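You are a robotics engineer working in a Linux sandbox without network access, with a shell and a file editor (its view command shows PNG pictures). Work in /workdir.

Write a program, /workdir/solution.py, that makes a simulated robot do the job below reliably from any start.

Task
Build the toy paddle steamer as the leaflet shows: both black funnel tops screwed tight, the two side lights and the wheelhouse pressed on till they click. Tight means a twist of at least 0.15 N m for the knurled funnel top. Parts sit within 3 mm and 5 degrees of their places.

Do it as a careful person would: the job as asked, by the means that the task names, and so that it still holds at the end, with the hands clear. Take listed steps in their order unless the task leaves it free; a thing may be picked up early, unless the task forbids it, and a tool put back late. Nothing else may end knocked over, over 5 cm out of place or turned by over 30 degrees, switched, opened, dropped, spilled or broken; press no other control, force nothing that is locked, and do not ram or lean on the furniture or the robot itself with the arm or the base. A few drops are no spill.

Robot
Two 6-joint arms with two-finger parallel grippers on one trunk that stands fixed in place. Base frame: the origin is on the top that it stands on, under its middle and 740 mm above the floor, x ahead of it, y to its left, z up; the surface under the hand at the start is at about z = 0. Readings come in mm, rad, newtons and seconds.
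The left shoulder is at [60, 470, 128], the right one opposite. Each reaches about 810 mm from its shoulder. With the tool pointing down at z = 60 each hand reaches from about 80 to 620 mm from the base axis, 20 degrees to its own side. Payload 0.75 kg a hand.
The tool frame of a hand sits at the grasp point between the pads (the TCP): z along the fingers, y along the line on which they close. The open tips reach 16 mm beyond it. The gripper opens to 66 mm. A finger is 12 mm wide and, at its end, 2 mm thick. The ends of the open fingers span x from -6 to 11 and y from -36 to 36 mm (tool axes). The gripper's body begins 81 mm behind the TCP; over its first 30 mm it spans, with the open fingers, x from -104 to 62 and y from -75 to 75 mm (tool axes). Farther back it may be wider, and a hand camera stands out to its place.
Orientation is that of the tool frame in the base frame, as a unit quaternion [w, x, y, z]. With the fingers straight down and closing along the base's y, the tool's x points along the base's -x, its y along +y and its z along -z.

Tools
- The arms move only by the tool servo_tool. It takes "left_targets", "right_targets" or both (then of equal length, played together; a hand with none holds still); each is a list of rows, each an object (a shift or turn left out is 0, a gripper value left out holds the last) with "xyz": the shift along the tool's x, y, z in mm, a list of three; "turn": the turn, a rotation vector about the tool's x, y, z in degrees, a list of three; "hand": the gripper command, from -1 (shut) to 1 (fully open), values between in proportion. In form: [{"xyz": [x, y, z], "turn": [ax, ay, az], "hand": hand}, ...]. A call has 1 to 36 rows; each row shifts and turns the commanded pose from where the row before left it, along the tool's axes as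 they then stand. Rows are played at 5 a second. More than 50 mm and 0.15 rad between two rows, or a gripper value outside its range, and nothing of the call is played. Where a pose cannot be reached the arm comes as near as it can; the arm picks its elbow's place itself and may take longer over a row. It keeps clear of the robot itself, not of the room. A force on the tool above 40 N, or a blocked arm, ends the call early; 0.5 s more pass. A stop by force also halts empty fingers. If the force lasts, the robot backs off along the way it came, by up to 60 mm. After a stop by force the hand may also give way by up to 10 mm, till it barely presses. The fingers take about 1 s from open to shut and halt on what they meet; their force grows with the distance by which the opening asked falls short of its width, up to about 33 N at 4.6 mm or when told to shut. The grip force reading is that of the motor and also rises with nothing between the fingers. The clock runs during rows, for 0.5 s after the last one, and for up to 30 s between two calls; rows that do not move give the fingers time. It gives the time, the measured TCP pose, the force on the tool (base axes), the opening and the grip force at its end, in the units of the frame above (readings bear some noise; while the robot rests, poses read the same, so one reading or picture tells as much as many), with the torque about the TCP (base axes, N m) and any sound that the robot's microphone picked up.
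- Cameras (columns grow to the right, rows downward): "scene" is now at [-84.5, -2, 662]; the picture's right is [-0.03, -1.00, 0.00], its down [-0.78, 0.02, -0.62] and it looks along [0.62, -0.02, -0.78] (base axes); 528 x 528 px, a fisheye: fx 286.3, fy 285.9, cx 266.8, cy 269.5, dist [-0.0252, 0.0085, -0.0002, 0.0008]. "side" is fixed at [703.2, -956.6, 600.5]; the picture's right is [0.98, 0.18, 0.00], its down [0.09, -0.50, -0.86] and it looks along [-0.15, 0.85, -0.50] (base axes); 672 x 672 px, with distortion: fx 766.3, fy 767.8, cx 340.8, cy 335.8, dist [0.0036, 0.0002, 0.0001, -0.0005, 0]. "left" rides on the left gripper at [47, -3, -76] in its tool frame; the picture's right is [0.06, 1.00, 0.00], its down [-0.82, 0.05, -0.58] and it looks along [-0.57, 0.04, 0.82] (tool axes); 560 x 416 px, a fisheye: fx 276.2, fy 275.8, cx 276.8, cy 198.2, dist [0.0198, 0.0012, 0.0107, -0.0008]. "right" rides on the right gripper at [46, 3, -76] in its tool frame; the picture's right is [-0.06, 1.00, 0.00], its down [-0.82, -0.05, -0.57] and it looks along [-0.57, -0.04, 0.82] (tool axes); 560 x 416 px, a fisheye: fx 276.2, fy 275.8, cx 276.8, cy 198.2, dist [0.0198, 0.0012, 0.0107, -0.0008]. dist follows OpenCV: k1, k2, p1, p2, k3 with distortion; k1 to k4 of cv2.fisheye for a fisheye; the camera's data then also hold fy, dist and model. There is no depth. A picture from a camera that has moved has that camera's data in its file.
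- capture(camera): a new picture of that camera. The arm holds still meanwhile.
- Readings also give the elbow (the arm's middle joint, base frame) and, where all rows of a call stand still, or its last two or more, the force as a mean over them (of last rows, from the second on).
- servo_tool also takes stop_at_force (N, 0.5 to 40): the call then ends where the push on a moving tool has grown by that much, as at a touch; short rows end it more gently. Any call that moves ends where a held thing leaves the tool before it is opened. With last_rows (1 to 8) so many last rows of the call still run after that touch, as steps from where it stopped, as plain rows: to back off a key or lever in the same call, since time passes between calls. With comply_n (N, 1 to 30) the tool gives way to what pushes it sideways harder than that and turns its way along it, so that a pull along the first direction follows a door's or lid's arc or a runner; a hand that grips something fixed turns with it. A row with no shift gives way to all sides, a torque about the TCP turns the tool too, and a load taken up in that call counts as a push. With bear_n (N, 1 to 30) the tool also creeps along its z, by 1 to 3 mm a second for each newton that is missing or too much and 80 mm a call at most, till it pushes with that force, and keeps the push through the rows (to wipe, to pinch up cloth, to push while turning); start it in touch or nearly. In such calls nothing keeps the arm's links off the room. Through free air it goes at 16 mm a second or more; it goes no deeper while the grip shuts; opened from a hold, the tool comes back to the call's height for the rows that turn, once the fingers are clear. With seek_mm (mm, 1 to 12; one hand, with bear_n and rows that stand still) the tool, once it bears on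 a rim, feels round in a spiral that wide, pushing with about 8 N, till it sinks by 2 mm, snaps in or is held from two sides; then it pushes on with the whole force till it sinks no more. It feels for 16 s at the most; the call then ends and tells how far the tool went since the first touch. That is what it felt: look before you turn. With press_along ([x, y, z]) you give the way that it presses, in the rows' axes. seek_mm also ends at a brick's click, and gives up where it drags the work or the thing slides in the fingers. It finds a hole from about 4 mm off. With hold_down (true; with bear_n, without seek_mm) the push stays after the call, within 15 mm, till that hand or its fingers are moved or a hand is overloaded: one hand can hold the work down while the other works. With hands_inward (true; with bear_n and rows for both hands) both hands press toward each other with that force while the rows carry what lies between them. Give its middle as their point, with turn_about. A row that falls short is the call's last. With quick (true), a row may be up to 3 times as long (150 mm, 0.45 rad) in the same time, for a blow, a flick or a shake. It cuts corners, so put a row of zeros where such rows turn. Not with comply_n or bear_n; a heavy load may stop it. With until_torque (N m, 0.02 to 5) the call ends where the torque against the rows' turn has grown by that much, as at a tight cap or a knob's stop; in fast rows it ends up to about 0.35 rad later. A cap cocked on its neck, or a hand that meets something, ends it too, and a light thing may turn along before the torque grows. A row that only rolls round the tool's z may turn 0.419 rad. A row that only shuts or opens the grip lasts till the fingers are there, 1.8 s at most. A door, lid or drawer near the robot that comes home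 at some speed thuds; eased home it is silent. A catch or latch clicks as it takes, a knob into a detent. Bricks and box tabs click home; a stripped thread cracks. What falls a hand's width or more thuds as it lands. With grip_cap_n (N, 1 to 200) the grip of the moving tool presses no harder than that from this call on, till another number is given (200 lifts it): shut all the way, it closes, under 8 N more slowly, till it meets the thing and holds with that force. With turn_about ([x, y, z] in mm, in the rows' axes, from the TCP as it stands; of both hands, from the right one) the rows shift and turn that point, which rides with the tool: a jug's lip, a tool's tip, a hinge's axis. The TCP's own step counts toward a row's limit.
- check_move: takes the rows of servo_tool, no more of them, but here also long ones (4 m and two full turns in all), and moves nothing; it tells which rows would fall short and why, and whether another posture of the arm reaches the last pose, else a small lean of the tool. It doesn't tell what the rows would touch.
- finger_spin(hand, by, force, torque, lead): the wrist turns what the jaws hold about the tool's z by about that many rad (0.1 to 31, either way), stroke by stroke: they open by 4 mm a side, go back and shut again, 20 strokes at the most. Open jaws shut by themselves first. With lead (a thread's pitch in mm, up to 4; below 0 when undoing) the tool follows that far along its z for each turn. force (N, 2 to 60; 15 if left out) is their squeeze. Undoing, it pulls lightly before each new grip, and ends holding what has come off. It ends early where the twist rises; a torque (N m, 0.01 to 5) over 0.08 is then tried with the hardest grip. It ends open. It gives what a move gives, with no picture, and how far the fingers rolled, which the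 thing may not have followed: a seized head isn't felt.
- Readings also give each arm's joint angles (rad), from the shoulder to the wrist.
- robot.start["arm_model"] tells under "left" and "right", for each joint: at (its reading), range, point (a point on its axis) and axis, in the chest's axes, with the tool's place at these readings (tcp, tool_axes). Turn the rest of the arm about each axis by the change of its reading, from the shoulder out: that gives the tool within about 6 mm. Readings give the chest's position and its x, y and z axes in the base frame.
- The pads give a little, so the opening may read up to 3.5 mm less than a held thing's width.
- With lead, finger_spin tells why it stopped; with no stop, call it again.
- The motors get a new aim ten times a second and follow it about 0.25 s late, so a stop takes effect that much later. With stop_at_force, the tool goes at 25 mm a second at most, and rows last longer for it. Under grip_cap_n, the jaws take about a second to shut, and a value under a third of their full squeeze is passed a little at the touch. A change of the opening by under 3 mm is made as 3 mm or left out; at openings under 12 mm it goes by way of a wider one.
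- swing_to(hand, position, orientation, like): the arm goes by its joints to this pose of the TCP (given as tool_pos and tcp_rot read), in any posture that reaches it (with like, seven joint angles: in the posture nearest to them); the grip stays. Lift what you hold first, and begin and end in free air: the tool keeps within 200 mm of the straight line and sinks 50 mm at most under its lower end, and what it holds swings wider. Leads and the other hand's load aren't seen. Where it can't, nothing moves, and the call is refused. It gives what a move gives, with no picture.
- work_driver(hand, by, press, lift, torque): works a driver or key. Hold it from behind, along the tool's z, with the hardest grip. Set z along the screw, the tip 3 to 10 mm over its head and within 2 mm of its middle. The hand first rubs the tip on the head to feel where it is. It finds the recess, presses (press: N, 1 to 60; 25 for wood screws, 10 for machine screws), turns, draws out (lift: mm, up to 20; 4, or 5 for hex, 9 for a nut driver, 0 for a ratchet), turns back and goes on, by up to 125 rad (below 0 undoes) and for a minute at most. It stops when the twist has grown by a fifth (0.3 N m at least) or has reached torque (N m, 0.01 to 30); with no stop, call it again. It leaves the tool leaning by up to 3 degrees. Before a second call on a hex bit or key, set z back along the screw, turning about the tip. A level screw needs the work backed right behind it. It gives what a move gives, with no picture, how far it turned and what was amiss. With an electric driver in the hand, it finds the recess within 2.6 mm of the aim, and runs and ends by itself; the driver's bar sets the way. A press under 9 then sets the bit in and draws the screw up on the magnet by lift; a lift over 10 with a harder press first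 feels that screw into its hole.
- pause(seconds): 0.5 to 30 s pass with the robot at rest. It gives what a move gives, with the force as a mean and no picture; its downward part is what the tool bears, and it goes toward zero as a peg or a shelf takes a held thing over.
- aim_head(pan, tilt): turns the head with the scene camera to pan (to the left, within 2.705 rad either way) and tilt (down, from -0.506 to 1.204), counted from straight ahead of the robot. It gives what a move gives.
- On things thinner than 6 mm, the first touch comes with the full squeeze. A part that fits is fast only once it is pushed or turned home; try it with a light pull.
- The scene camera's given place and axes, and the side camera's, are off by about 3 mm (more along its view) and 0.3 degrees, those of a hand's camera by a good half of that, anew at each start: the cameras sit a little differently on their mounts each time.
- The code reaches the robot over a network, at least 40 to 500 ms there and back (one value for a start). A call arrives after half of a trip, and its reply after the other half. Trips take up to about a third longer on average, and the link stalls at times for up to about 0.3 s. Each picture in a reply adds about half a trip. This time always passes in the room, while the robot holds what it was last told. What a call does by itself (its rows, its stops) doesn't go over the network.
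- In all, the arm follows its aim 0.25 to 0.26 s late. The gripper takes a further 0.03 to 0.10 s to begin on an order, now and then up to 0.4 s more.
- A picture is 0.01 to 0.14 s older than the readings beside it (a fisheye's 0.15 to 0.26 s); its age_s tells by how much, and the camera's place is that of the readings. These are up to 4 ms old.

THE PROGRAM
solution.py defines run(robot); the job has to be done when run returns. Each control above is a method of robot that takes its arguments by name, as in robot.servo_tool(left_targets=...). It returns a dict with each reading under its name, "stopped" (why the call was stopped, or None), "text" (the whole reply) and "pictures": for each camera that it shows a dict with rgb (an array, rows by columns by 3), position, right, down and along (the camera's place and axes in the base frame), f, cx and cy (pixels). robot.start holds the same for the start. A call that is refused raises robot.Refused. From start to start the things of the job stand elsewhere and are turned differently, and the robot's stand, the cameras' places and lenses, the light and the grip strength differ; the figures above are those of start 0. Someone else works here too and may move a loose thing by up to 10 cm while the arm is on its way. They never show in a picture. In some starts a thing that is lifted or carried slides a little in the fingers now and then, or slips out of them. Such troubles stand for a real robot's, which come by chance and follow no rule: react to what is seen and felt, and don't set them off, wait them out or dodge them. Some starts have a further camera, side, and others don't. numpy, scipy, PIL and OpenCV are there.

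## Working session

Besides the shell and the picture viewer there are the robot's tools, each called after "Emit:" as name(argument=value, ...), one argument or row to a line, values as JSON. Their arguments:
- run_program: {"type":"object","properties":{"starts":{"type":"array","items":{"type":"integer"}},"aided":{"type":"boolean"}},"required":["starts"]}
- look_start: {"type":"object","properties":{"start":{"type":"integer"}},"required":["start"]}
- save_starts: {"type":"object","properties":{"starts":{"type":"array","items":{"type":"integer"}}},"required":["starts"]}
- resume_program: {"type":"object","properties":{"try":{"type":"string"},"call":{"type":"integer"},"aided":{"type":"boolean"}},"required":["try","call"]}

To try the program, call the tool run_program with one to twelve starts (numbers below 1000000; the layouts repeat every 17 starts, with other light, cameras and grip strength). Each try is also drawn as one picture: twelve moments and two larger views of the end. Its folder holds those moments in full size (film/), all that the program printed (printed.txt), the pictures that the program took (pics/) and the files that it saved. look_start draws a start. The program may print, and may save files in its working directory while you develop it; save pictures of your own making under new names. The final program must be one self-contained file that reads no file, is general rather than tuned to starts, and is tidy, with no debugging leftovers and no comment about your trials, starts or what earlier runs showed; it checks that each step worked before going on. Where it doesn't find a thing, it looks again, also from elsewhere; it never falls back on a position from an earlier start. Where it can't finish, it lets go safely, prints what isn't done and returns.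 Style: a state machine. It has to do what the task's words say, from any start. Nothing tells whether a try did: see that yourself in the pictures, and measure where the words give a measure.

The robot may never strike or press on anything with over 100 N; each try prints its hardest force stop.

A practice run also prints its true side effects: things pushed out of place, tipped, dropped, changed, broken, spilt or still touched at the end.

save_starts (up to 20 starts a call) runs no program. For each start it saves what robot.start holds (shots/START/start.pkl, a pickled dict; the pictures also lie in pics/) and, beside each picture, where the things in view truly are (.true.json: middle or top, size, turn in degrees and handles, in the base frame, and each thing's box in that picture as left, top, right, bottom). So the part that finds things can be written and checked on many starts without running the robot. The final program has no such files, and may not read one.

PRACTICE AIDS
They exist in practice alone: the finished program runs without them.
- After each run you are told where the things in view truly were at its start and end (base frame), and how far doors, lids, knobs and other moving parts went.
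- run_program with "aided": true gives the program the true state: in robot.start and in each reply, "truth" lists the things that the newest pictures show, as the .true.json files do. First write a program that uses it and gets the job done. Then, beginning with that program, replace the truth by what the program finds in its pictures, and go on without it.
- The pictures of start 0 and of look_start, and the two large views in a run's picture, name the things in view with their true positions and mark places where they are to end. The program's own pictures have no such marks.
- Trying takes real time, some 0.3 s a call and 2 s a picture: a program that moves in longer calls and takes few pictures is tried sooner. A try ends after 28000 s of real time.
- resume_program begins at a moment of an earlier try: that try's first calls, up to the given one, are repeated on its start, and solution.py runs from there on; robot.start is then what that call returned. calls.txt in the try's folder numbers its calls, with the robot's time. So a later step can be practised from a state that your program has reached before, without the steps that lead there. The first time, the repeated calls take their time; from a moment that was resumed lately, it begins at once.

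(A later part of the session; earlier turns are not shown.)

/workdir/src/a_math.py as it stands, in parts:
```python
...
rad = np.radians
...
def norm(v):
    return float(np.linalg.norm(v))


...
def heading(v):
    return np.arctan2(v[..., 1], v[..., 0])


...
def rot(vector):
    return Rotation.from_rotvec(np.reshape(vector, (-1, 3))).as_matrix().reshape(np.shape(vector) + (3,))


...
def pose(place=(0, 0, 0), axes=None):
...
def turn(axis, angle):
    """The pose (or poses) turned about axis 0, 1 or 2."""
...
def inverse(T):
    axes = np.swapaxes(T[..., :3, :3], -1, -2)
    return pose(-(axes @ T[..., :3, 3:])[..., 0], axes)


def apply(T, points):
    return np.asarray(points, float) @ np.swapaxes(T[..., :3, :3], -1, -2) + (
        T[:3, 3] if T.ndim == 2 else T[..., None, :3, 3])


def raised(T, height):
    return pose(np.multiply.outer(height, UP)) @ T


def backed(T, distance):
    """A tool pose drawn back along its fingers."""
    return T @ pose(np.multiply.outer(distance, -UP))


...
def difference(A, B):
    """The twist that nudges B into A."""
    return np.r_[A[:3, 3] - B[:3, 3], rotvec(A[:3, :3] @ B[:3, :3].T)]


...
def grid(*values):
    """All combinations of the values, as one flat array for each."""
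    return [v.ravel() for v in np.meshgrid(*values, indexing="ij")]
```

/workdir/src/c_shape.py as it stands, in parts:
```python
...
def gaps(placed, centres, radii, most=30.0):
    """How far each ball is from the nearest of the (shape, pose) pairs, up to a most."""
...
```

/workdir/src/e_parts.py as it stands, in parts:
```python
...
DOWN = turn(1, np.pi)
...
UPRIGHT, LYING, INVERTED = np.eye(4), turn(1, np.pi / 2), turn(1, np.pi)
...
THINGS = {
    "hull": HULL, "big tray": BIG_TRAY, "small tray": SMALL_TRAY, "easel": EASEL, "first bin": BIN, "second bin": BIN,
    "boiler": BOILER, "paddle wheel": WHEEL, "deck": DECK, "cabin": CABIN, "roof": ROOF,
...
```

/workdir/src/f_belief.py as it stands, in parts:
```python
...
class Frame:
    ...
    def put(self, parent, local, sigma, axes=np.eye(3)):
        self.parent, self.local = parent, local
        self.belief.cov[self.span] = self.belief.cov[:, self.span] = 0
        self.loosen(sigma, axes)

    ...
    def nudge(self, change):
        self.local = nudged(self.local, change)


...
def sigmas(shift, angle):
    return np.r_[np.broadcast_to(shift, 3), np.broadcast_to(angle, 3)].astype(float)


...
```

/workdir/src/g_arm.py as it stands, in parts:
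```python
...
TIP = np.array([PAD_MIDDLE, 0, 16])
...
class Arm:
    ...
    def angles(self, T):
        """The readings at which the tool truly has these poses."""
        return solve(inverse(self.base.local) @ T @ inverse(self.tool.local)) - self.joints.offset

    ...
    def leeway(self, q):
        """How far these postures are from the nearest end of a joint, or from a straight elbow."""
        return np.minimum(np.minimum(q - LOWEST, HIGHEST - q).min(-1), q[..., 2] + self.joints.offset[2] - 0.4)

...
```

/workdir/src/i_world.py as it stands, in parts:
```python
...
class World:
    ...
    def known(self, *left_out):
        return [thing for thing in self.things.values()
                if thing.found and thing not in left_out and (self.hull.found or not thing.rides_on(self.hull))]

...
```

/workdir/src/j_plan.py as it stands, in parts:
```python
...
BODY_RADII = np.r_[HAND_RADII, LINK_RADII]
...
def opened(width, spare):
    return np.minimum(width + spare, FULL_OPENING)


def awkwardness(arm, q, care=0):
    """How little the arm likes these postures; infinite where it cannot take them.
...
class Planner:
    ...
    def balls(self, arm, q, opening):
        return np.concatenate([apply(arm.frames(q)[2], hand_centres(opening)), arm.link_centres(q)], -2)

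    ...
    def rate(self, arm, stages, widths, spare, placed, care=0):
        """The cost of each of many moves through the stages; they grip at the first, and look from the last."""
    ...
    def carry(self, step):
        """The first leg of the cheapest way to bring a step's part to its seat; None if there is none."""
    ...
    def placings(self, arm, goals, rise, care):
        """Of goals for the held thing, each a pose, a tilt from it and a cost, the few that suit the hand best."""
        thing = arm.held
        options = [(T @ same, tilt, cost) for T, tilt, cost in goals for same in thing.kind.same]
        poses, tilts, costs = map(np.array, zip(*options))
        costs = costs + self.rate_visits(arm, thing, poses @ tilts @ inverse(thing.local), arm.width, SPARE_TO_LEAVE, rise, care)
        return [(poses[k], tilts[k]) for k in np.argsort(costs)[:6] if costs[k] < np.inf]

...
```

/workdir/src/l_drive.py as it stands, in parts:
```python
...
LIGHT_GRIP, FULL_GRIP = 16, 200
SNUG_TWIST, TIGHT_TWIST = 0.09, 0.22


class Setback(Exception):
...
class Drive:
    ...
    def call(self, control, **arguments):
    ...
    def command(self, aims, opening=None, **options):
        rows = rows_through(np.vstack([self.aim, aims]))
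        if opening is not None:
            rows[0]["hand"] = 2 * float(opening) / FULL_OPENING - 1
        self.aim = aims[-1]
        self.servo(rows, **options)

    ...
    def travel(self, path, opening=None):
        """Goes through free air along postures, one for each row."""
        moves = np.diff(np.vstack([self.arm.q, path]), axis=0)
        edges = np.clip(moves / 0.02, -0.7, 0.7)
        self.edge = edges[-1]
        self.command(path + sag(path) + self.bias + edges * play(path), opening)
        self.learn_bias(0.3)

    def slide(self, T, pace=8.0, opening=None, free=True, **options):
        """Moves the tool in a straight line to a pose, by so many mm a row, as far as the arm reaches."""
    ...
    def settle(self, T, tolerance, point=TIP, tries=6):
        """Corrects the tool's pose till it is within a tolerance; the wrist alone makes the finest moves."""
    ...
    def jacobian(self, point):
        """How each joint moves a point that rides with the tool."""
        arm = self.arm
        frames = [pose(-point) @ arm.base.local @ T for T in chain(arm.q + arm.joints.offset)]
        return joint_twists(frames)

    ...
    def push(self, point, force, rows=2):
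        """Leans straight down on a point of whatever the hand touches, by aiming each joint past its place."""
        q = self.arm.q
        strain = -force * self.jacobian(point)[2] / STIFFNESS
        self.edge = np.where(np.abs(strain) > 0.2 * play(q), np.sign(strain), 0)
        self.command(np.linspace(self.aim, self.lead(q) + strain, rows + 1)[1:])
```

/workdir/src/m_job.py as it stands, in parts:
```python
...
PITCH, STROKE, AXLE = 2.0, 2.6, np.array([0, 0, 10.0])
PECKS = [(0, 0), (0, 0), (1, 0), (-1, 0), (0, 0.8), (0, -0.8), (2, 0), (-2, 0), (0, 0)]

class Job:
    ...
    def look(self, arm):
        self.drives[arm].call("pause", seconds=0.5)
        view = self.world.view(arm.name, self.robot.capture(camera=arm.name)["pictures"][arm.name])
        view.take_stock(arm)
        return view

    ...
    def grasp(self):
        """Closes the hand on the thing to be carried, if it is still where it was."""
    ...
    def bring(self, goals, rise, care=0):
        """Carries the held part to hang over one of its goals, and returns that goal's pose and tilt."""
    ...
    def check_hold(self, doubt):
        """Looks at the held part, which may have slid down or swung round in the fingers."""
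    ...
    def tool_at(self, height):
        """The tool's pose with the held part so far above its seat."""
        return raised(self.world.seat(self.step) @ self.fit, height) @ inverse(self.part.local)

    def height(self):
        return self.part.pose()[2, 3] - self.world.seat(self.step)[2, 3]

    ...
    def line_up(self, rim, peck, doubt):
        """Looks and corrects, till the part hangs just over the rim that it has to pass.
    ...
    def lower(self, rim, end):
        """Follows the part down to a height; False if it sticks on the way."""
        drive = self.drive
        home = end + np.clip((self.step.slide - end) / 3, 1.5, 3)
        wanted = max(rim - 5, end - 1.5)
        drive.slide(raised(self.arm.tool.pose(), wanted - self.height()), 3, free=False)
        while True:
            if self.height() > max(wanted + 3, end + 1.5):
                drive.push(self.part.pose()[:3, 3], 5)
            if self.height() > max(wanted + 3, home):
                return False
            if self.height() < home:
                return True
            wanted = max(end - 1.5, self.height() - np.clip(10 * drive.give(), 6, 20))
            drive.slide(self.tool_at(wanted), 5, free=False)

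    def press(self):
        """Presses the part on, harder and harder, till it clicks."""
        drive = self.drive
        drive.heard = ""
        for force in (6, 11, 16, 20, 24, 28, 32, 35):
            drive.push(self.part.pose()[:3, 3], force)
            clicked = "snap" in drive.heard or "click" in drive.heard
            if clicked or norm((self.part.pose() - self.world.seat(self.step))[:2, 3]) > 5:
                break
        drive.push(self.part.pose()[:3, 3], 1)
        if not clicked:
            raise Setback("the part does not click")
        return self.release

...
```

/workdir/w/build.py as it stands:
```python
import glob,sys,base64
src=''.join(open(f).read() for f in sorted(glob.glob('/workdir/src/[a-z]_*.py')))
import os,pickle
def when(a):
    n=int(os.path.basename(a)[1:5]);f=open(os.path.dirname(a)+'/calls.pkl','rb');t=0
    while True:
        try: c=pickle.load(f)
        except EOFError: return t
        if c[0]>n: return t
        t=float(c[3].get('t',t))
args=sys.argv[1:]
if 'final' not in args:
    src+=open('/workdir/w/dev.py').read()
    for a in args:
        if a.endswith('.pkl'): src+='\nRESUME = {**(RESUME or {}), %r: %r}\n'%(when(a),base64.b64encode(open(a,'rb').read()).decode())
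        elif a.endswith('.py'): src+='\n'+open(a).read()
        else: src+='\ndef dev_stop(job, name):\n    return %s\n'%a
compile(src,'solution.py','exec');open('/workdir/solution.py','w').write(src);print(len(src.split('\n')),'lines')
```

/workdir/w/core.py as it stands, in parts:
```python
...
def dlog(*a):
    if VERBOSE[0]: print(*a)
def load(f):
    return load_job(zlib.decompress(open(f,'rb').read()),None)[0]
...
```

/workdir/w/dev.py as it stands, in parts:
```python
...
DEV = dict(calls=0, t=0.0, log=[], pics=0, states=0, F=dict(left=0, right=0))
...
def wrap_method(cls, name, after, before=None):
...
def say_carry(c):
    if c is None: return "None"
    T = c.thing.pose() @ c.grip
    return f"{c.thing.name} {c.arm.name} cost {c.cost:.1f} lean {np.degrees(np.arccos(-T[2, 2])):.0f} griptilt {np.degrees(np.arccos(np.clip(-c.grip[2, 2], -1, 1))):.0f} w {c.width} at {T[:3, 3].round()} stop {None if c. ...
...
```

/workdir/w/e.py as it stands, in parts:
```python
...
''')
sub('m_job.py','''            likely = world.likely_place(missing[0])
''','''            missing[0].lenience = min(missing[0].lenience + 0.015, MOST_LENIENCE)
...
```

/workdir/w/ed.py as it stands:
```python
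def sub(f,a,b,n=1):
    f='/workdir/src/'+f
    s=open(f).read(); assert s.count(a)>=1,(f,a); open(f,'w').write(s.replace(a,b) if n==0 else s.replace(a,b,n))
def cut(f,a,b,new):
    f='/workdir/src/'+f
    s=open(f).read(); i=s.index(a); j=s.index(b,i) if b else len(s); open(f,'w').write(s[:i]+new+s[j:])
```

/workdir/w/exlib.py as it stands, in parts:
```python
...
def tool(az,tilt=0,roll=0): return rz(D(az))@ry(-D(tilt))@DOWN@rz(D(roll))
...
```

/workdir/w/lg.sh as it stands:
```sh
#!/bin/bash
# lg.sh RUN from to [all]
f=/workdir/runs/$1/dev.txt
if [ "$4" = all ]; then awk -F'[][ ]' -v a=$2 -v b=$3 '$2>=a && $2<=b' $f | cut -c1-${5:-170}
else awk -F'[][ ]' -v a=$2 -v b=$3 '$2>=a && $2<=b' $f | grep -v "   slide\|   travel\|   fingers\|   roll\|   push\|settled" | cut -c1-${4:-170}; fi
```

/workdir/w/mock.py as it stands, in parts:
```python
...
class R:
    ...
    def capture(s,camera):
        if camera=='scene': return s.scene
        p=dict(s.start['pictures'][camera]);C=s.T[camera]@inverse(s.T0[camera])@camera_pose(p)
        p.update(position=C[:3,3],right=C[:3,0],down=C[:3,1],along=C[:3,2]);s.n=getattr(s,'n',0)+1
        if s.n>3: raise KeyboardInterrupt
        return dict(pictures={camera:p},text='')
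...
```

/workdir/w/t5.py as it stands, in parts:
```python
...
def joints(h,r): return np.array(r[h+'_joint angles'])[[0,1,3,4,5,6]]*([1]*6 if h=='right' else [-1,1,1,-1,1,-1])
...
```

```bash
cd /workdir/w; cat > x5.py <<'E'
def brace_options(job):
    world, planner = job.world, job.planner
    arm = world.other(job.arm); tray = world.things["small tray"]
    x, side, lean, spin = grid(np.arange(-110, 60, 10.0), [-98.7], rad(np.arange(0, 61, 6)), rad(np.array([-90, -45, 0, 45, 90])))
    spots = apply(tray.pose(), np.c_[x, side, 0 * x + 13.5])
    tools = pose(spots) @ turn(2, heading(spots - arm.shoulder[:3, 3])) @ turn(1, -lean) @ DOWN @ turn(2, spin) @ pose(-TIP)
    placed = world.placed(tray) + job.arm.placed()
    cost = planner.rate(arm, [raised(tools, 2), raised(tools, 30)], 0, 0, placed)
    return arm, tools, cost, x
def xtake(self):
    arm, part, drive = self.arm, self.part, self.drive
    self.grasp()
    foot = part.pose()[:3, 3].copy()
    hold = inverse(arm.tool.pose()) @ part.pose()
    part.put(arm.tool, hold, sigmas((1, 0.4, 1), 0.025)); arm.held = part
    T0 = arm.tool.pose()
    def about(v, p): return pose(p) @ pose((0, 0, 0), rot(np.array(v, float))) @ pose(-p)
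    def peek(): drive.call("pause", seconds=0.5); self.robot.capture(camera="left"); dlog("PEEK", arm.tool.pose()[:3, 3], DEV["F"], arm.width)
    other, tools, cost, x = brace_options(self)
    k = (cost - x / 15).argmin(); T = tools[k]; helper = self.drives[other]
    dlog("brace", x[k], cost[k], T[:3, 3], T[:3, 2])
    path = self.planner.path(other, other.angles(raised(T, 30)), 66)
    helper.travel(path, 0)
    helper.settle(raised(T, 8), 1.5); self.look(other)
    helper.slide(raised(T, -2), 3, free=False)
    for f in (8, 16, 24): helper.push(apply(other.tool.pose(), TIP), f)
    peek()
    for f in (3, 6, 9, 12, 16):
        drive.push(part.pose()[:3, 3], -f); peek()
        if arm.tool.pose()[2, 3] - T0[2, 3] > 14: break
    for a in (0.2, -0.2, 0.3, -0.3, 0):
        drive.slide(raised(about((0, 0, a), foot) @ T0, 14), 6, free=False)
    peek()
    return None
xtake.__name__ = "take"
Job.take = xtake
E
cat > t30.py <<'E'
from core import *
exec(open('x5.py').read())
job=load('../runs/023_start22/s0155_take.pkl')
a=job.arm
a.joints.read=a.angles(job.part.pose()@job.carry.grip);a.joints.nudge(0);a.width=15
arm,tools,cost,x=brace_options(job)
for v in np.unique(x):
    k=np.where(x==v,cost,np.inf).argmin();print(v,cost[k],tools[k][:3,3],tools[k][:3,2])
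E
python t30.py
```

```text
-110.0 inf [437.48 101.39  29.54] [ 0.  0. -1.]
-100.0 1.258789997822656 [447.38  92.25  27.73] [ 0.33  0.49 -0.81]
-90.0 1.260893178454915 [457.29  92.36  27.73] [ 0.34  0.48 -0.81]
-80.0 1.2917049112191599 [467.21  92.47  27.73] [ 0.34  0.48 -0.81]
-70.0 1.425089054123616 [474.95  93.2   27.44] [ 0.4   0.54 -0.74]
-60.0 1.3460623533325355 [484.87  93.33  27.44] [ 0.4   0.53 -0.74]
-50.0 1.2970606864022676 [494.79  93.46  27.44] [ 0.41  0.53 -0.74]
-40.0 1.5421923952433434 [504.72  93.59  27.45] [ 0.41  0.53 -0.74]
-30.0 2.0196485935648383 [513.77  92.63  26.48] [ 0.47  0.58 -0.67]
-20.0 1.8947553347148376 [523.69  92.77  26.49] [ 0.47  0.57 -0.67]
-10.0 2.1102850341348547 [534.85  91.09  25.83] [ 0.48  0.57 -0.67]
0.0 9.158263326452872 [543.96  90.29  24.67] [ 0.53  0.61 -0.59]
10.0 inf [437.48 101.39  29.54] [ 0.  0. -1.]
20.0 inf [437.48 101.39  29.54] [ 0.  0. -1.]
30.0 inf [437.48 101.39  29.54] [ 0.  0. -1.]
40.0 inf [437.48 101.39  29.54] [ 0.  0. -1.]
50.0 inf [437.48 101.39  29.54] [ 0.  0. -1.]
```

```bash
cd /workdir/w; python - <<'E'
s=open('x5.py').read()
s=s.replace("np.arange(-110, 60, 10.0), [-98.7]","np.arange(-110, 60, 10.0), [-85, -77, -70]").replace("0 * x + 13.5","0 * x + 4").replace("world.placed(tray) + job","world.placed() + job").replace("[raised(tools, 2), raised","[raised(tools, 4), raised")
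open('x5.py','w').write(s)
E
python t30.py | grep -v inf; python build.py ../runs/023_start22/s0155_take.pkl x5.py
```

```text
-80.0 7.617250348754962 [466.36 104.95  17.34] [ 0.38  0.55 -0.74]
-70.0 7.492770468949992 [476.26 105.06  17.34] [ 0.39  0.54 -0.74]
-60.0 7.535447203788835 [486.17 105.18  17.34] [ 0.4   0.54 -0.74]
-50.0 9.167267863542145 [496.07 105.3   17.35] [ 0.4   0.53 -0.74]
2614 lines
```

Emit:
resume_program(
  try="021_start22",
  call=155,
)

```text
start 22: the program ran to its end; ended at 545 s after 155 calls; force stops 2, the hardest at 40 N; side effects: towel tub was pushed out of place; ps green lamp is still touched; picture: runs/024_start22/film.png
truly, at the start (base frame, mm): steamer hull middle [600.0, -97.0, 68.0], turned -68.0 degrees; toy boiler middle [534.0, -374.0, 25.0], turned 93.0 degrees; paddle wheel middle [629.0, -370.0, 27.0], turned 93.0 degrees; steamer deck middle [373.0, -488.0, 22.0], turned -82.0 degrees; steamer cabin middle [637.0, -502.0, 21.0], turned 93.0 degrees; cabin roof middle [542.0, -497.0, 21.0], turned 93.0 degrees; steamer funnel middle [409.0, 69.0, 20.0], turned 47.0 degrees; steamer funnel middle [458.0, 156.0, 24.0], turned -30.0 degrees; life ring middle [589.0, 263.0, 9.0], turned 15.0 degrees; flag mast middle [458.0, 257.0, 54.0], turned 90.0 degrees; toy captain middle [666.0, 177.0, 23.0], turned 170.0 degrees; toy sailor middle [562.0, 191.0, 23.0], turned -161.0 degrees; knurled funnel top middle [564.0, 127.0, 12.0], turned -89.0 degrees; knurled funnel top middle [519.0, 195.0, 12.0], turned 90.0 degrees; red side light middle [526.0, 144.0, 12.0], turned -150.0 degrees; green side light middle [643.0, 97.0, 17.0], turned 135.0 degrees
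truly, at the end (base frame, mm): steamer hull middle [318.0, -171.0, 68.0], turned 117.0 degrees; toy boiler middle [324.0, -184.0, 41.0], turned 179.0 degrees; paddle wheel middle [384.0, -297.0, 29.0], turned 117.0 degrees; steamer deck middle [373.0, -488.0, 22.0], turned -82.0 degrees; steamer cabin middle [637.0, -502.0, 21.0], turned 93.0 degrees; cabin roof middle [542.0, -497.0, 21.0], turned 93.0 degrees; steamer funnel middle [361.0, -63.0, 20.0], turned 88.0 degrees; steamer funnel middle [357.0, 294.0, 24.0], turned -134.0 degrees; life ring middle [416.0, 360.0, 9.0], turned 36.0 degrees; flag mast middle [372.0, 353.0, 54.0], turned 94.0 degrees; toy captain middle [438.0, 332.0, 14.0], turned -90.0 degrees; toy sailor middle [351.0, 315.0, 23.0], turned -180.0 degrees; knurled funnel top middle [357.0, 268.0, 12.0], turned -137.0 degrees; knurled funnel top middle [351.0, 341.0, 12.0], turned 124.0 degrees; red side light middle [224.0, 162.0, 8.0], turned 135.0 degrees; green side light middle [543.0, 177.0, 18.0], turned 130.0 degrees
setback 188 take green light stopped in row 2 (left hand): the force on the tool passed its limit a
setback 193 recover green light stopped in row 11 (left hand): the force on the tool passed its limit 
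setback 202 insert green light the part cannot be placed with this grip
setback 210 insert green light the boat is not where it was
setback 215 recover green light stopped in row 9 (left hand): the held thing left the tool; the comman
setback 254 take green light stopped in row 2 (left hand): the held thing left the tool; the comman
t 545 calls 310 pics 47 real 1490 left 14
```

```bash
cd /workdir/w; ./lg.sh 024_start22 155 190 all 230; ls ../runs/024_start22/pics | head -20 | tr '\n' ' '
```

```text
[155 0] TAKE green light try 2.0 h -29.4 [354.8 -66.8  88. ]
[156 280]     travel l 8 at [624. 117.  71.] q [-54  87  82  -8  92   8] off [1.6 1.4 5.2] bias [ 1  6 -1  1  0  2]
[158 281]   look v033 left captain:0.64 wheelho:0.58 greenli:0.78 smalltr:0.66
[159 283]     slide l by [  7.2  -9.7 -25.6] off [-0.8  0.1 -3.9] ang 11 F [-16.   10.2  -0.3]
[159 283]     settled 1.5 in 0 off [-0.8  0.1 -3.9] ang 11
[160 284]     slide l by [  8.1  -5.4 -11.7] off [ 0.4 -0.1 -2.4] ang 4 F [-17.   11.5   0.9]
[160 284]     settled 0.9 in 0 off [ 0.4 -0.1 -2.4] ang 4
[161 286]     fingers 0.0 -> 15.0
[161 286] brace -60.0 7.508672776418807 [486.2 105.   17.3] [ 0.4  0.5 -0.7]
[162 292]     travel r 26 at [489. 104.  51.] q [ 90 100  69   6  73  80] off [ 2.6 -0.7  3.6] bias [-1 -8  6  1 -2 -3]
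[163 293]     slide r by [ -2.6   0.7 -25.6] off [ 1.5 -0.2 -0.1] ang 2 F [2.5 2.  3.4]
[163 293]     settled 1.5 in 1 off [ 1.5 -0.2 -0.1] ang 2
[165 294]   look v034 right aftfunn:0.63 mast:0.49 afttop:0.92 smalltr:0.47
[166 296]     slide r by [-0.8 -0.3 -9.3] off [1.6 2.7 8.2] ang 19 F [4.1 5.9 7.7] touch
[167 298]     push 8 moved [ 0.   0.1 -0.2] F [-7.1 -8.  10.4]
[168 299]     push 16 moved [-0.2 -0.   0.1] F [12.4 16.8 17.9]
[169 300]     push 24 moved [-0.3 -0.2 -0.1] F [17.1 21.1 25.8]
[171 301] PEEK [640.5 101.2  24.1] {'left': array([-0.9,  0.3,  2.9]), 'right': array([16.1, 19.5, 25.9])} 14.9
[172 302]     push -3 moved [-0.1 -0.1  0.3] F [ 3.2 -1.8 -9.4]
[174 304] PEEK [640.3 101.1  24.5] {'left': array([ -0.4,  -0.5, -10.1]), 'right': array([ 3.4,  4.3, 25.6])} 14.9
[175 305]     push -6 moved [ 0.  -1.5  1.9] F [ 18.2 -11.6  -9. ]
[177 306] PEEK [640.3  99.3  26.2] {'left': array([ 16.3, -10.9,  -8.5]), 'right': array([ 5.2,  4.6, 26.6])} 14.9
[178 308]     push -9 moved [-0.2 -1.1  7. ] F [ 8.2 -5.3 -7.1]
[180 309] PEEK [640.3  95.6  30.8] {'left': array([ 21. , -12.8,  -9.6]), 'right': array([ 3.1,  3. , 26.6])} 14.8
[181 310]     push -12 moved [-0.3  0.4  4.2] F [-15.5   9.4 -15.8]
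[183 311] PEEK [640.1  95.4  36.2] {'left': array([-13.2,   6.8, -14.3]), 'right': array([ 0.3,  0.1, 29.3])} 14.9
[184 313]     push -16 moved [ 0.4 -1.5  0.4] F [ 16.9 -10.  -16.2]
[186 314] PEEK [640.5  93.7  36.9] {'left': array([ 21.2, -13. , -16.4]), 'right': array([ 2. ,  1.3, 29.4])} 14.8
[187 315]    !! servo_tool stopped in row 2 (left hand): the force on the tool passed its limit at 40 N (the readings are from after the stop); the commanded pose is now the measured one []
[188 316]     fix_aim
[188 316] SETBACK stopped in row 2 (left hand): the force on the tool passed its limit at 40 N (the readings are from after the stop); the commanded pose is now the measured one
[188 316] RECOVER green light try 2.0 h -25.6 [354.7 -66.8  88. ]
[189 318]     slide l by [-0. -0. 25.] off [-0.4  3.9 -7.8] ang 16 F [-1.8  2.  -8.6]
190_left.json 190_left.png 193_left.json 193_left.png 201_right.json 201_right.png 207_left.json 207_left.png 210_left.json 210_left.png 213_left.json 213_left.png 217_left.json 217_left.png 220_left.json 220_left.png 223_left.json 223_left.png 228_left.json 228_left.png 
```

```bash
cd /workdir/w; python - <<'E'
import cv2,numpy as np
fs=['193','207','213','217','220','223']
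ims=[cv2.resize(cv2.imread(f'../runs/024_start22/pics/{f}_left.png')[70:230,200:360],None,fx=2.4,fy=2.4,interpolation=cv2.INTER_CUBIC) for f in fs]
cv2.imwrite('t.png',np.vstack([np.hstack(ims[:3]),np.hstack(ims[3:])]))
E
```

```text
(no output)
```

View /workdir/w/t.png

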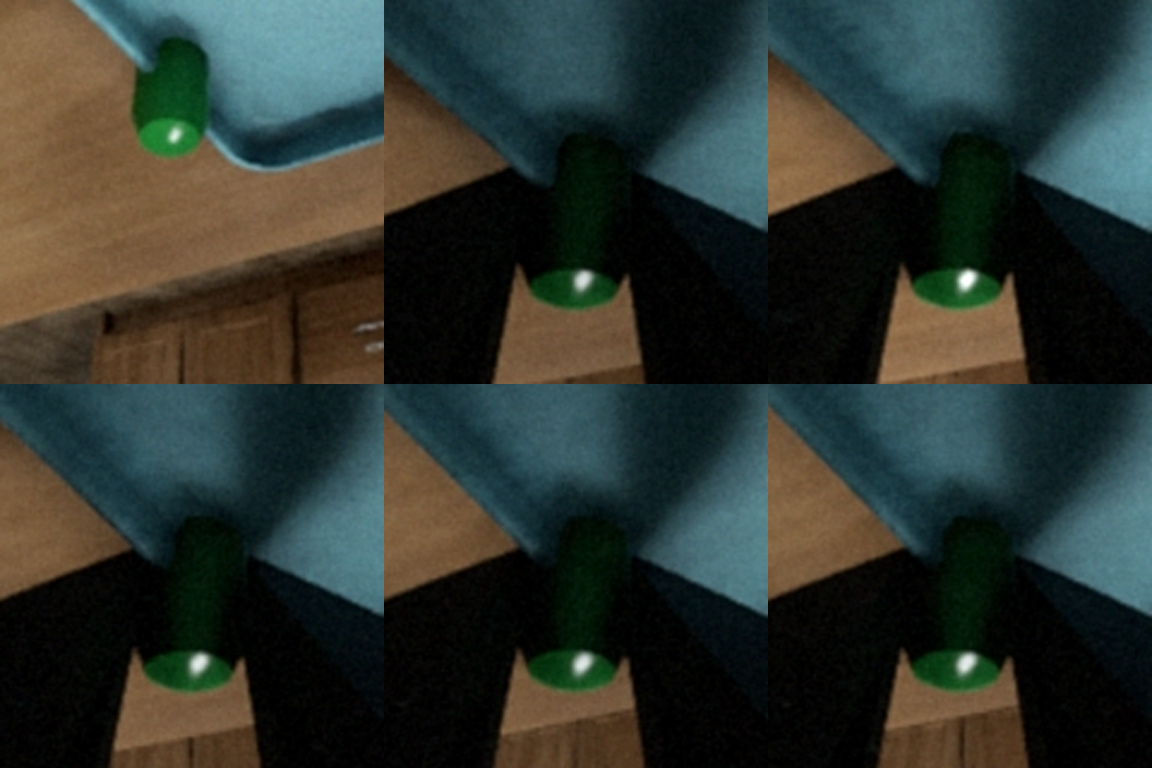

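```bash
cd /workdir/w; python - <<'E'
from ed import *
s=open('/workdir/src/l_drive.py').read()
s+='''
    def rub(self, point, aside):
        """Rubs a point to and fro with the wrist, while the soft forearm draws it so many mm aside."""
        levers = np.linalg.norm(self.jacobian(point)[:3, 3:5], axis=0)
        turns = np.c_[np.full(12, aside), RUB_STROKE * np.sin(np.arange(1, 13) * np.pi / 2 - np.pi / 4)] / levers
        self.command(self.aim + np.pad(turns, ((0, 1), (3, 1))))
'''
open('/workdir/src/l_drive.py','w').write(s)
sub('l_drive.py','SNUG_TWIST, TIGHT_TWIST = 0.09, 0.22\n','SNUG_TWIST, TIGHT_TWIST = 0.09, 0.22\nRUB_STROKE = 3.5\n')
sub('m_job.py','''            if self.height() > max(wanted + 3, home):
                return False
''','''            if self.height() > max(wanted + 3, home) and not self.coax():
                return False
''')
sub('m_job.py','''    def press(self):''','''    def coax(self):
        """Rubs the part about on the rim that it bears on, till it sinks."""
        stuck = self.height()
        for aside in (0, 5, -5, -5, 5):
            self.drive.rub(self.part.pose()[:3, 3], aside)
            if self.height() < stuck - 1.5:
                return True
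        return False

    def press(self):''')
s=open('dev.py').read()
s+='''wrap_method(Drive, "rub", lambda d, o, p, pt, a: dlog("    rub", a, "moved", apply(d.arm.tool.pose(), p) - pt, "F", DEV["F"][d.arm.name]), lambda d, pt, a: apply(inverse(d.arm.tool.pose()), pt))
wrap_method(Job, "coax", lambda j, o, p: dlog("  coax from %.1f" % p, o, "h %.1f" % j.height(), "xy", (j.part.pose() - j.world.seat(j.step))[:2, 3]), lambda j: j.height())
'''
open('dev.py','w').write(s)
E
cat > x6.py <<'E'
def dev_run(job, state):
    drive, step, arm = job.drive, job.step, job.arm
    seat = job.world.seat(step)
    goal, _ = job.bring([(seat, UPRIGHT, 0)], step.slide + 14, step.care)
    job.drop = 0; job.fit = inverse(seat) @ goal
    job.line_up(step.slide, (0, 0), 1)
    drive.slide(raised(arm.tool.pose(), 45 - job.height()), 3, free=False)
    for off in [(0, 0), (1.5, 0), (-1.5, 0), (0, 1.5), (0, -1.5), (1.5, 1.5), (-1.5, -1.5), (1.5, -1.5), (-1.5, 1.5)]:
        job.check_hold(0.3)
        target = pose((*off, 0)) @ job.tool_at(44)
        drive.slide(target); drive.settle(target, 0.6, job.part.local[:3, 3], 3)
        dlog("OFF", off, (job.part.pose() - job.world.seat(step))[:2, 3])
        drive.slide(raised(arm.tool.pose(), 35 - job.height()), 3, free=False)
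        if job.height() > 38:
            drive.push(job.part.pose()[:3, 3], 5)
            if job.height() > 38: job.coax()
        dlog("RESULT", job.height(), (job.part.pose() - job.world.seat(step))[:2, 3])
        drive.slide(raised(arm.tool.pose(), 46 - job.height()), 3, free=False)
    print("done")
E
python build.py ../runs/021_start20/s0436_insert.pkl x6.py
```

```text
2615 lines
```

Emit:
resume_program(
  try="021_start20",
  call=436,
)

```text
start 20: the program ran to its end; ended at 781 s after 92 calls; force stops 0; side effects: ps funnel is still touched; picture: runs/025_start20/film.png
truly, at the start (base frame, mm): steamer hull middle [528.0, -37.0, 68.0], turned -169.0 degrees; toy boiler middle [547.0, -259.0, 25.0], turned 88.0 degrees; paddle wheel middle [642.0, -265.0, 27.0], turned 88.0 degrees; steamer deck middle [368.0, -374.0, 24.0], turned -129.0 degrees; steamer cabin middle [637.0, -396.0, 21.0], turned 88.0 degrees; cabin roof middle [552.0, -438.0, 22.0], turned 100.0 degrees; steamer funnel middle [441.0, 250.0, 24.0], turned 58.0 degrees; steamer funnel middle [342.0, 197.0, 20.0], turned 151.0 degrees; life ring middle [642.0, 357.0, 9.0], turned 90.0 degrees; flag mast middle [458.0, 357.0, 54.0], turned 90.0 degrees; toy captain middle [566.0, 219.0, 23.0], turned -103.0 degrees; toy sailor middle [533.0, 362.0, 23.0], turned -101.0 degrees; knurled funnel top middle [498.0, 215.0, 12.0], turned 131.0 degrees; knurled funnel top middle [519.0, 295.0, 12.0], turned 90.0 degrees; red side light middle [642.0, 233.0, 16.0], turned 90.0 degrees; green side light middle [592.0, 175.0, 8.0], turned -138.0 degrees
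truly, at the end (base frame, mm): steamer hull middle [478.0, 126.0, 68.0], turned 9.0 degrees; toy boiler middle [464.0, 124.0, 41.0], turned 41.0 degrees; paddle wheel middle [337.0, 103.0, 29.0], turned 9.0 degrees; steamer deck middle [501.0, 130.0, 48.0], turned 9.0 degrees; steamer cabin middle [484.0, 126.0, 59.0], turned 9.0 degrees; cabin roof middle [485.0, 127.0, 85.0], turned 9.0 degrees; steamer funnel middle [435.0, 119.0, 149.0], turned -9.0 degrees; steamer funnel middle [342.0, 197.0, 20.0], turned 151.0 degrees; life ring middle [642.0, 357.0, 9.0], turned 90.0 degrees; flag mast middle [458.0, 357.0, 54.0], turned 90.0 degrees; toy captain middle [566.0, 219.0, 23.0], turned -103.0 degrees; toy sailor middle [533.0, 362.0, 23.0], turned -101.0 degrees; knurled funnel top middle [498.0, 215.0, 12.0], turned 131.0 degrees; knurled funnel top middle [519.0, 295.0, 12.0], turned 90.0 degrees; red side light middle [513.0, 172.0, 46.0], turned -34.0 degrees; green side light middle [526.0, 94.0, 46.0], turned -69.0 degrees
done
```

```bash
cd /workdir/w; grep "OFF\|RESULT\|rub\|push\|coax" ../runs/025_start20/dev.txt | cut -c1-110
```

```text
[452 676] OFF (0, 0) [-0.6  0. ]
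[453 677] RESULT 33.616939450416794 [-0.8 -0.1]
[460 684] OFF (1.5, 0) [1.4 0.3]
[462 686]     push 5 moved [-0.4  0.3  0.2] F [-4.6  4.1  5.3]
[463 690]     rub 0 moved [ -1.8   0.5 -10.2] F [ 1.  -1.   1.6]
[463 690]   coax from 40.7 True h 30.4 xy [-0.4  0.6]
[463 690] RESULT 30.443514363675988 [-0.4  0.6]
[470 697] OFF (-1.5, 0) [-1.4 -0.4]
[471 698] RESULT 35.0288679710589 [-1.3 -0.4]
[476 703] OFF (0, 1.5) [-0.   0.8]
[478 705]     push 5 moved [-0.   0.1  0.1] F [-2.3  2.7  6.2]
[479 709]     rub 0 moved [-0.9  0.5 -0.3] F [ 5.4 -5.3 13.3]
[480 712]     rub 5 moved [ 0.3  0.7 -0. ] F [ 3.4 -4.  12.4]
[481 715]     rub -5 moved [ -2.5  -0.6 -11.6] F [-2.9  2.3  0.7]
[481 715]   coax from 40.5 True h 28.6 xy [-2.8  1. ]
[481 715] RESULT 28.55338740945234 [-2.8  1. ]
[488 722] OFF (0, -1.5) [-0.2 -0.8]
[490 725]     push 5 moved [-0.2  0.   0.2] F [-0.8  1.6  6. ]
[491 728]     rub 0 moved [-1.3  1.4 -9.7] F [-5.9  5.7 -2.2]
[491 728]   coax from 41.0 True h 31.3 xy [-2.  -0.3]
[491 728] RESULT 31.261477385941788 [-2.  -0.3]
[497 734] OFF (1.5, 1.5) [1.9 1.9]
[499 736]     push 5 moved [0.1 0.1 0.2] F [-5.7  5.9  4.6]
[500 739]     rub 0 moved [0. 0. 0.] F [-7.   6.8  4.2]
[501 743]     rub 5 moved [ 0.3  0.1 -0.1] F [ 1.7 -2.5  9.5]
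[502 746]     rub -5 moved [ -2.9   0.4 -10.8] F [-4.4  3.7 -1.4]
[502 746]   coax from 40.6 True h 29.7 xy [-0.  2.]
[502 746] RESULT 29.746617293288267 [-0.  2.]
[509 754] OFF (-1.5, -1.5) [-2.1 -1.2]
[511 756]     push 5 moved [-0.1 -0.   0.1] F [ 4.  -5.6 11.5]
[512 760]     rub 0 moved [-0.7  0.5 -8.9] F [ 4.8 -4.3  4.1]
[512 760]   coax from 40.6 True h 31.7 xy [-1.4 -0.4]
[512 760] RESULT 31.686384869248215 [-1.4 -0.4]
[517 765] OFF (1.5, -1.5) [ 1.5 -2.2]
[519 768]     push 5 moved [-0.   0.   0.1] F [ 2.7 -2.1 10.2]
[520 771]     rub 0 moved [ -0.7   0.  -10.4] F [ 0.8 -0.2  0.8]
[520 771]   coax from 40.7 True h 30.2 xy [ 1.5 -2.8]
[520 771] RESULT 30.22964250248222 [ 1.5 -2.8]
[525 777] OFF (-1.5, 1.5) [-1.5  1.3]
[527 779]     push 5 moved [-0.3  0.6 -8. ] F [-2.5  2.5  0.6]
[527 779] RESULT 31.36318384556165 [-1.5  1.8]
```

```bash
cd /workdir/w; python - <<'E'
from ed import *
sub('m_job.py','PECKS = [(0, 0), (0, 0), (1, 0), (-1, 0), (0, 0.8), (0, -0.8), (2, 0), (-2, 0), (0, 0)]','PECKS = [(0, 0), (0, 0), (1.5, 0), (-1.5, 0), (0, 1.5), (0, -1.5)]')
E
cat > t30.py <<'E'
from core import *
job=load(sorted(glob.glob('../runs/011_start2/s*_choose.pkl'))[0])
w=job.world
for t in w.known(): print(t.name,t.pose()[:3,3].round(),round(np.degrees(heading(t.pose()[:3,0]))),t.pose()[:3,2].round(1))
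E
python t30.py; grep -n "top" ../runs/011_start2/dev.txt | cut -c1-200 | head; ls ../shots
```

```text
hull [499. -86.   0.] -8 [-0. -0.  1.]
big tray [ 552. -471.    0.] 4 [ 0. -0.  1.]
small tray [555. 193.   0.] 0 [-0. -0.  1.]
easel [ 124. -183.    0.] 2 [-0.  0.  1.]
first bin [346. 507.  -0.] 0 [0. 0. 1.]
second bin [ 336. -728.    0.] -1 [-0.  0.  1.]
boiler [ 545. -382.    4.] 20 [-0. -0.  1.]
paddle wheel [ 640. -378.   27.] 176 [-1. -0.  0.]
deck [ 456. -541.   12.] 96 [-0.  0.  1.]
cabin [ 651. -530.    4.] 94 [-0. -0.  1.]
roof [ 555. -526.   12.] 94 [-0.  0.  1.]
green light [527. 119.  12.] 8 [0.9 0.4 0. ]
red light [580. 121.  12.] -21 [-1.   0.3 -0. ]
aft funnel [441. 188.   4.] -130 [0. 0. 1.]
fore funnel [357.  83.  -0.] -117 [ 0. -0.  1.]
aft top [468. 116.   4.] -89 [ 0. -0.  1.]
fore top [662.  77.  -0.] 155 [ 0. -0.  1.]
wheelhouse [662. 138.   4.] 147 [-0.  0.  1.]
sailor [586. 255.   4.] 119 [-0.  0.  1.]
captain [606. 188.   4.] -110 [-0. -0.  1.]
life ring [526. 249.   4.] -116 [ 0. -0.  1.]
mast [463. 255.   4.] 90 [-0.  0.  1.]
16:[26 59]   look v006 left hull:0.78 smalltr:0.53 captain:0.71 wheelho:0.65 redligh:0.80 greenli:0.75 sailor:0.55 afttop:0.91 foretop:0.86 +['aft top', 'captain', 'fore top', 'green light', 'red ligh
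18:[29 66]   look v007 left hull:0.70 wheelho:0.69 paddlew:0.43! afttop:0.84 deck:0.40! captain:0.71 sailor:0.71 foretop:0.89 cabin:0.62 redligh:0.70 greenli:0.89 roof:0.72 boiler:0.51 smalltr:0.42 bi
20:[32 73]   look v008 left hull:0.74 mast:0.63 afttop:0.90 aftfunn:0.54 wheelho:0.64 sailor:0.74 captain:0.73 foretop:0.86 greenli:0.68 redligh:0.77 smalltr:0.55
22:[35 78]   look v009 left wheelho:0.68 foretop:0.75 sailor:0.77 captain:0.70 smalltr:0.47
24:[38 84]   look v010 left hull:0.68 mast:0.74 aftfunn:0.53 sailor:0.70 afttop:0.84 wheelho:0.64 captain:0.81 greenli:0.82 smalltr:0.59 liferin:0.85 +['life ring']
26:[41 88]   look v011 left mast:0.66 hull:0.65 aftfunn:0.65 afttop:0.85 liferin:0.77 sailor:0.73 greenli:0.78 smalltr:0.63
28:[44 94]   look v012 left hull:0.62 mast:0.68 aftfunn:0.71 sailor:0.77 liferin:0.84 captain:0.81 wheelho:0.64 afttop:0.90 smalltr:0.52
30:[47 100]   look v013 left hull:0.69 paddlew:0.45 afttop:0.96 cabin:0.86 wheelho:0.71 captain:0.77 sailor:0.71 foretop:0.73 liferin:0.68 greenli:0.77 redligh:0.71 smalltr:0.60 bigtray:0.66
32:[50 105]   look v014 left hull:0.64 mast:0.62 aftfunn:0.77 afttop:0.84 liferin:0.68 captain:0.73 wheelho:0.63 foretop:0.93 greenli:0.71 smalltr:0.51
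34:[53 110]   look v015 left hull:0.63 aftfunn:0.77 afttop:0.94 wheelho:0.67 captain:0.75 sailor:0.76 liferin:0.89 foretop:0.88 smalltr:0.63
0
1
10
11
12
13
14
15
16
2
3
4
5
6
7
8
9
```

```bash
cd /workdir/w; cat ../src/a_math.py | sed -n 1,118p | grep -n "^def \|^import\|^from\|^[A-Z]"; grep -n "^def gaps" -A22 ../src/c_shape.py
cat > t31.py <<'E'
from core import *
import sys
for f in sys.argv[1:]:
    job=load(f);arm=job.arm;step=job.step;pl=job.planner;w=job.world
    print(f,say_carry(job.carry),arm.width)
    seat=w.seat(step)
    goals=[(raised(seat,drop),UPRIGHT,drop/8) for drop in sorted({0,step.drop/2,step.drop})]
    P=pl.placings(arm,goals,step.slide+14,step.care);print(len(P),'placings')
    print('hold vs plan',difference(inverse(job.part.local),job.carry.grip)*(1,1,1,57,57,57) if not job.part.kind.round else (inverse(job.part.local)[:3,2],job.carry.grip[:3,2],inverse(job.part.local)[:3,3],job.carry.grip[:3,3]))
    for g,t in P: print(pl.path(arm,arm.angles(raised(g@t,step.slide+14)@inverse(job.part.local)),arm.width) is not None)
    th=job.part
    for T,_,_ in goals:
        tools=T@th.kind.same@inverse(th.local)
        st=[tools,backed(tools,20),backed(tools,th.kind.hover),raised(tools,(step.slide+14)/2),raised(tools,step.slide+14)]
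        q=arm.angles(np.array(st));aw=awkwardness(arm,q,step.care)
        k=aw.max(0).argmin();print('awk',aw[:,k],'q2',q[:,k,2],'leeway',arm.leeway(q)[:,k])
        g=pl.gaps(pl.balls(arm,q,opened(arm.width,8)),BODY_RADII,w.placed(th)).min(-1);print('gap',g[:,k])
E
python t31.py ../runs/021_start24/s0415_insert.pkl ../runs/021_start26/s0284_insert.pkl
```

```text
1:from contextlib import suppress
2:from functools import partial
4:import cv2
5:import numpy as np
6:from scipy.sparse import coo_matrix
7:from scipy.sparse.csgraph import dijkstra
8:from scipy.spatial import ConvexHull
9:from scipy.spatial.transform import Rotation
17:UP = np.array([0.0, 0.0, 1.0])
20:def unit(v):
24:def norm(v):
28:def wrap(angle):
32:def heading(v):
36:def between(a, b):
41:def rot(vector):
45:def rotvec(matrix):
49:def pose(place=(0, 0, 0), axes=None):
58:def turn(axis, angle):
67:def inverse(T):
72:def apply(T, points):
77:def raised(T, height):
81:def backed(T, distance):
86:def nudged(T, twist):
91:def difference(A, B):
96:def twist_map(origin, axes=np.eye(3)):
104:def aligned(T, axis, direction):
110:def spread(length, spacing):
116:def grid(*values):
195:def gaps(placed, centres, radii, most=30.0):
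196-    """How far each ball is from the nearest of the (shape, pose) pairs, up to a most."""
197-    points = centres.reshape(-1, 3)
198-    radii = np.broadcast_to(radii, centres.shape[:-1]).ravel()
199-    gap = np.full(len(points), most)
200-    for shape, T in placed:
201-        offset = points - apply(T, shape.centre)
202-        near = np.flatnonzero(np.einsum("ij,ij->i", offset, offset) < (shape.radius + radii + most) ** 2)
203-        local = (points[near] - T[:3, 3]) @ T[:3, :3]
204-        close = np.maximum(shape.low - local, local - shape.high).max(1) < radii[near] + most
205-        near, local = near[close], local[close]
206-        for solid in shape.solids if near.size else ():
207-            gap[near] = np.minimum(gap[near], solid.distance(local) - radii[near])
208-    return gap.reshape(centres.shape[:-1])
../runs/021_start24/s0415_insert.pkl aft funnel left cost 1.3 lean 22 griptilt 20 w 23.6 at [365. 194.  63.] stop None 22.9
0 placings
hold vs plan (array([ 0.31,  0.  , -0.95]), array([ 0.34,  0.  , -0.94]), array([-0.28, -0.14, 36.6 ]), array([-1.63,  0.  , 37.24]))
awk [0.23 0.23 0.23 0.23 0.57] q2 [0.92 0.92 0.9  0.81 0.66] leeway [0.47 0.47 0.45 0.36 0.21]
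gap [ 3.2  10.63 12.    2.81 -3.43]
../runs/021_start26/s0284_insert.pkl deck right cost 3.9 lean 15 griptilt 10 w 58.4 at [ 388. -342.   55.] stop None 57.6
0 placings
hold vs plan [ 1.29  0.07 -2.42 -0.44 -0.05  0.25]
awk [0.14 0.14 0.14 0.14 0.13] q2 [1.15 1.14 1.11 1.03 0.83] leeway [0.49 0.52 0.55 0.53 0.38]
gap [-7.17  9.74 12.   12.   12.  ]
awk [0.14 0.14 0.14 0.13 0.13] q2 [1.14 1.13 1.1  1.02 0.82] leeway [0.49 0.52 0.56 0.53 0.37]
gap [-4.62 12.   12.   12.   12.  ]
awk [0.14 0.14 0.14 0.13 0.13] q2 [1.14 1.12 1.09 1.01 0.8 ] leeway [0.5  0.53 0.56 0.53 0.35]
gap [-1.55 12.   12.   12.   12.  ]
```

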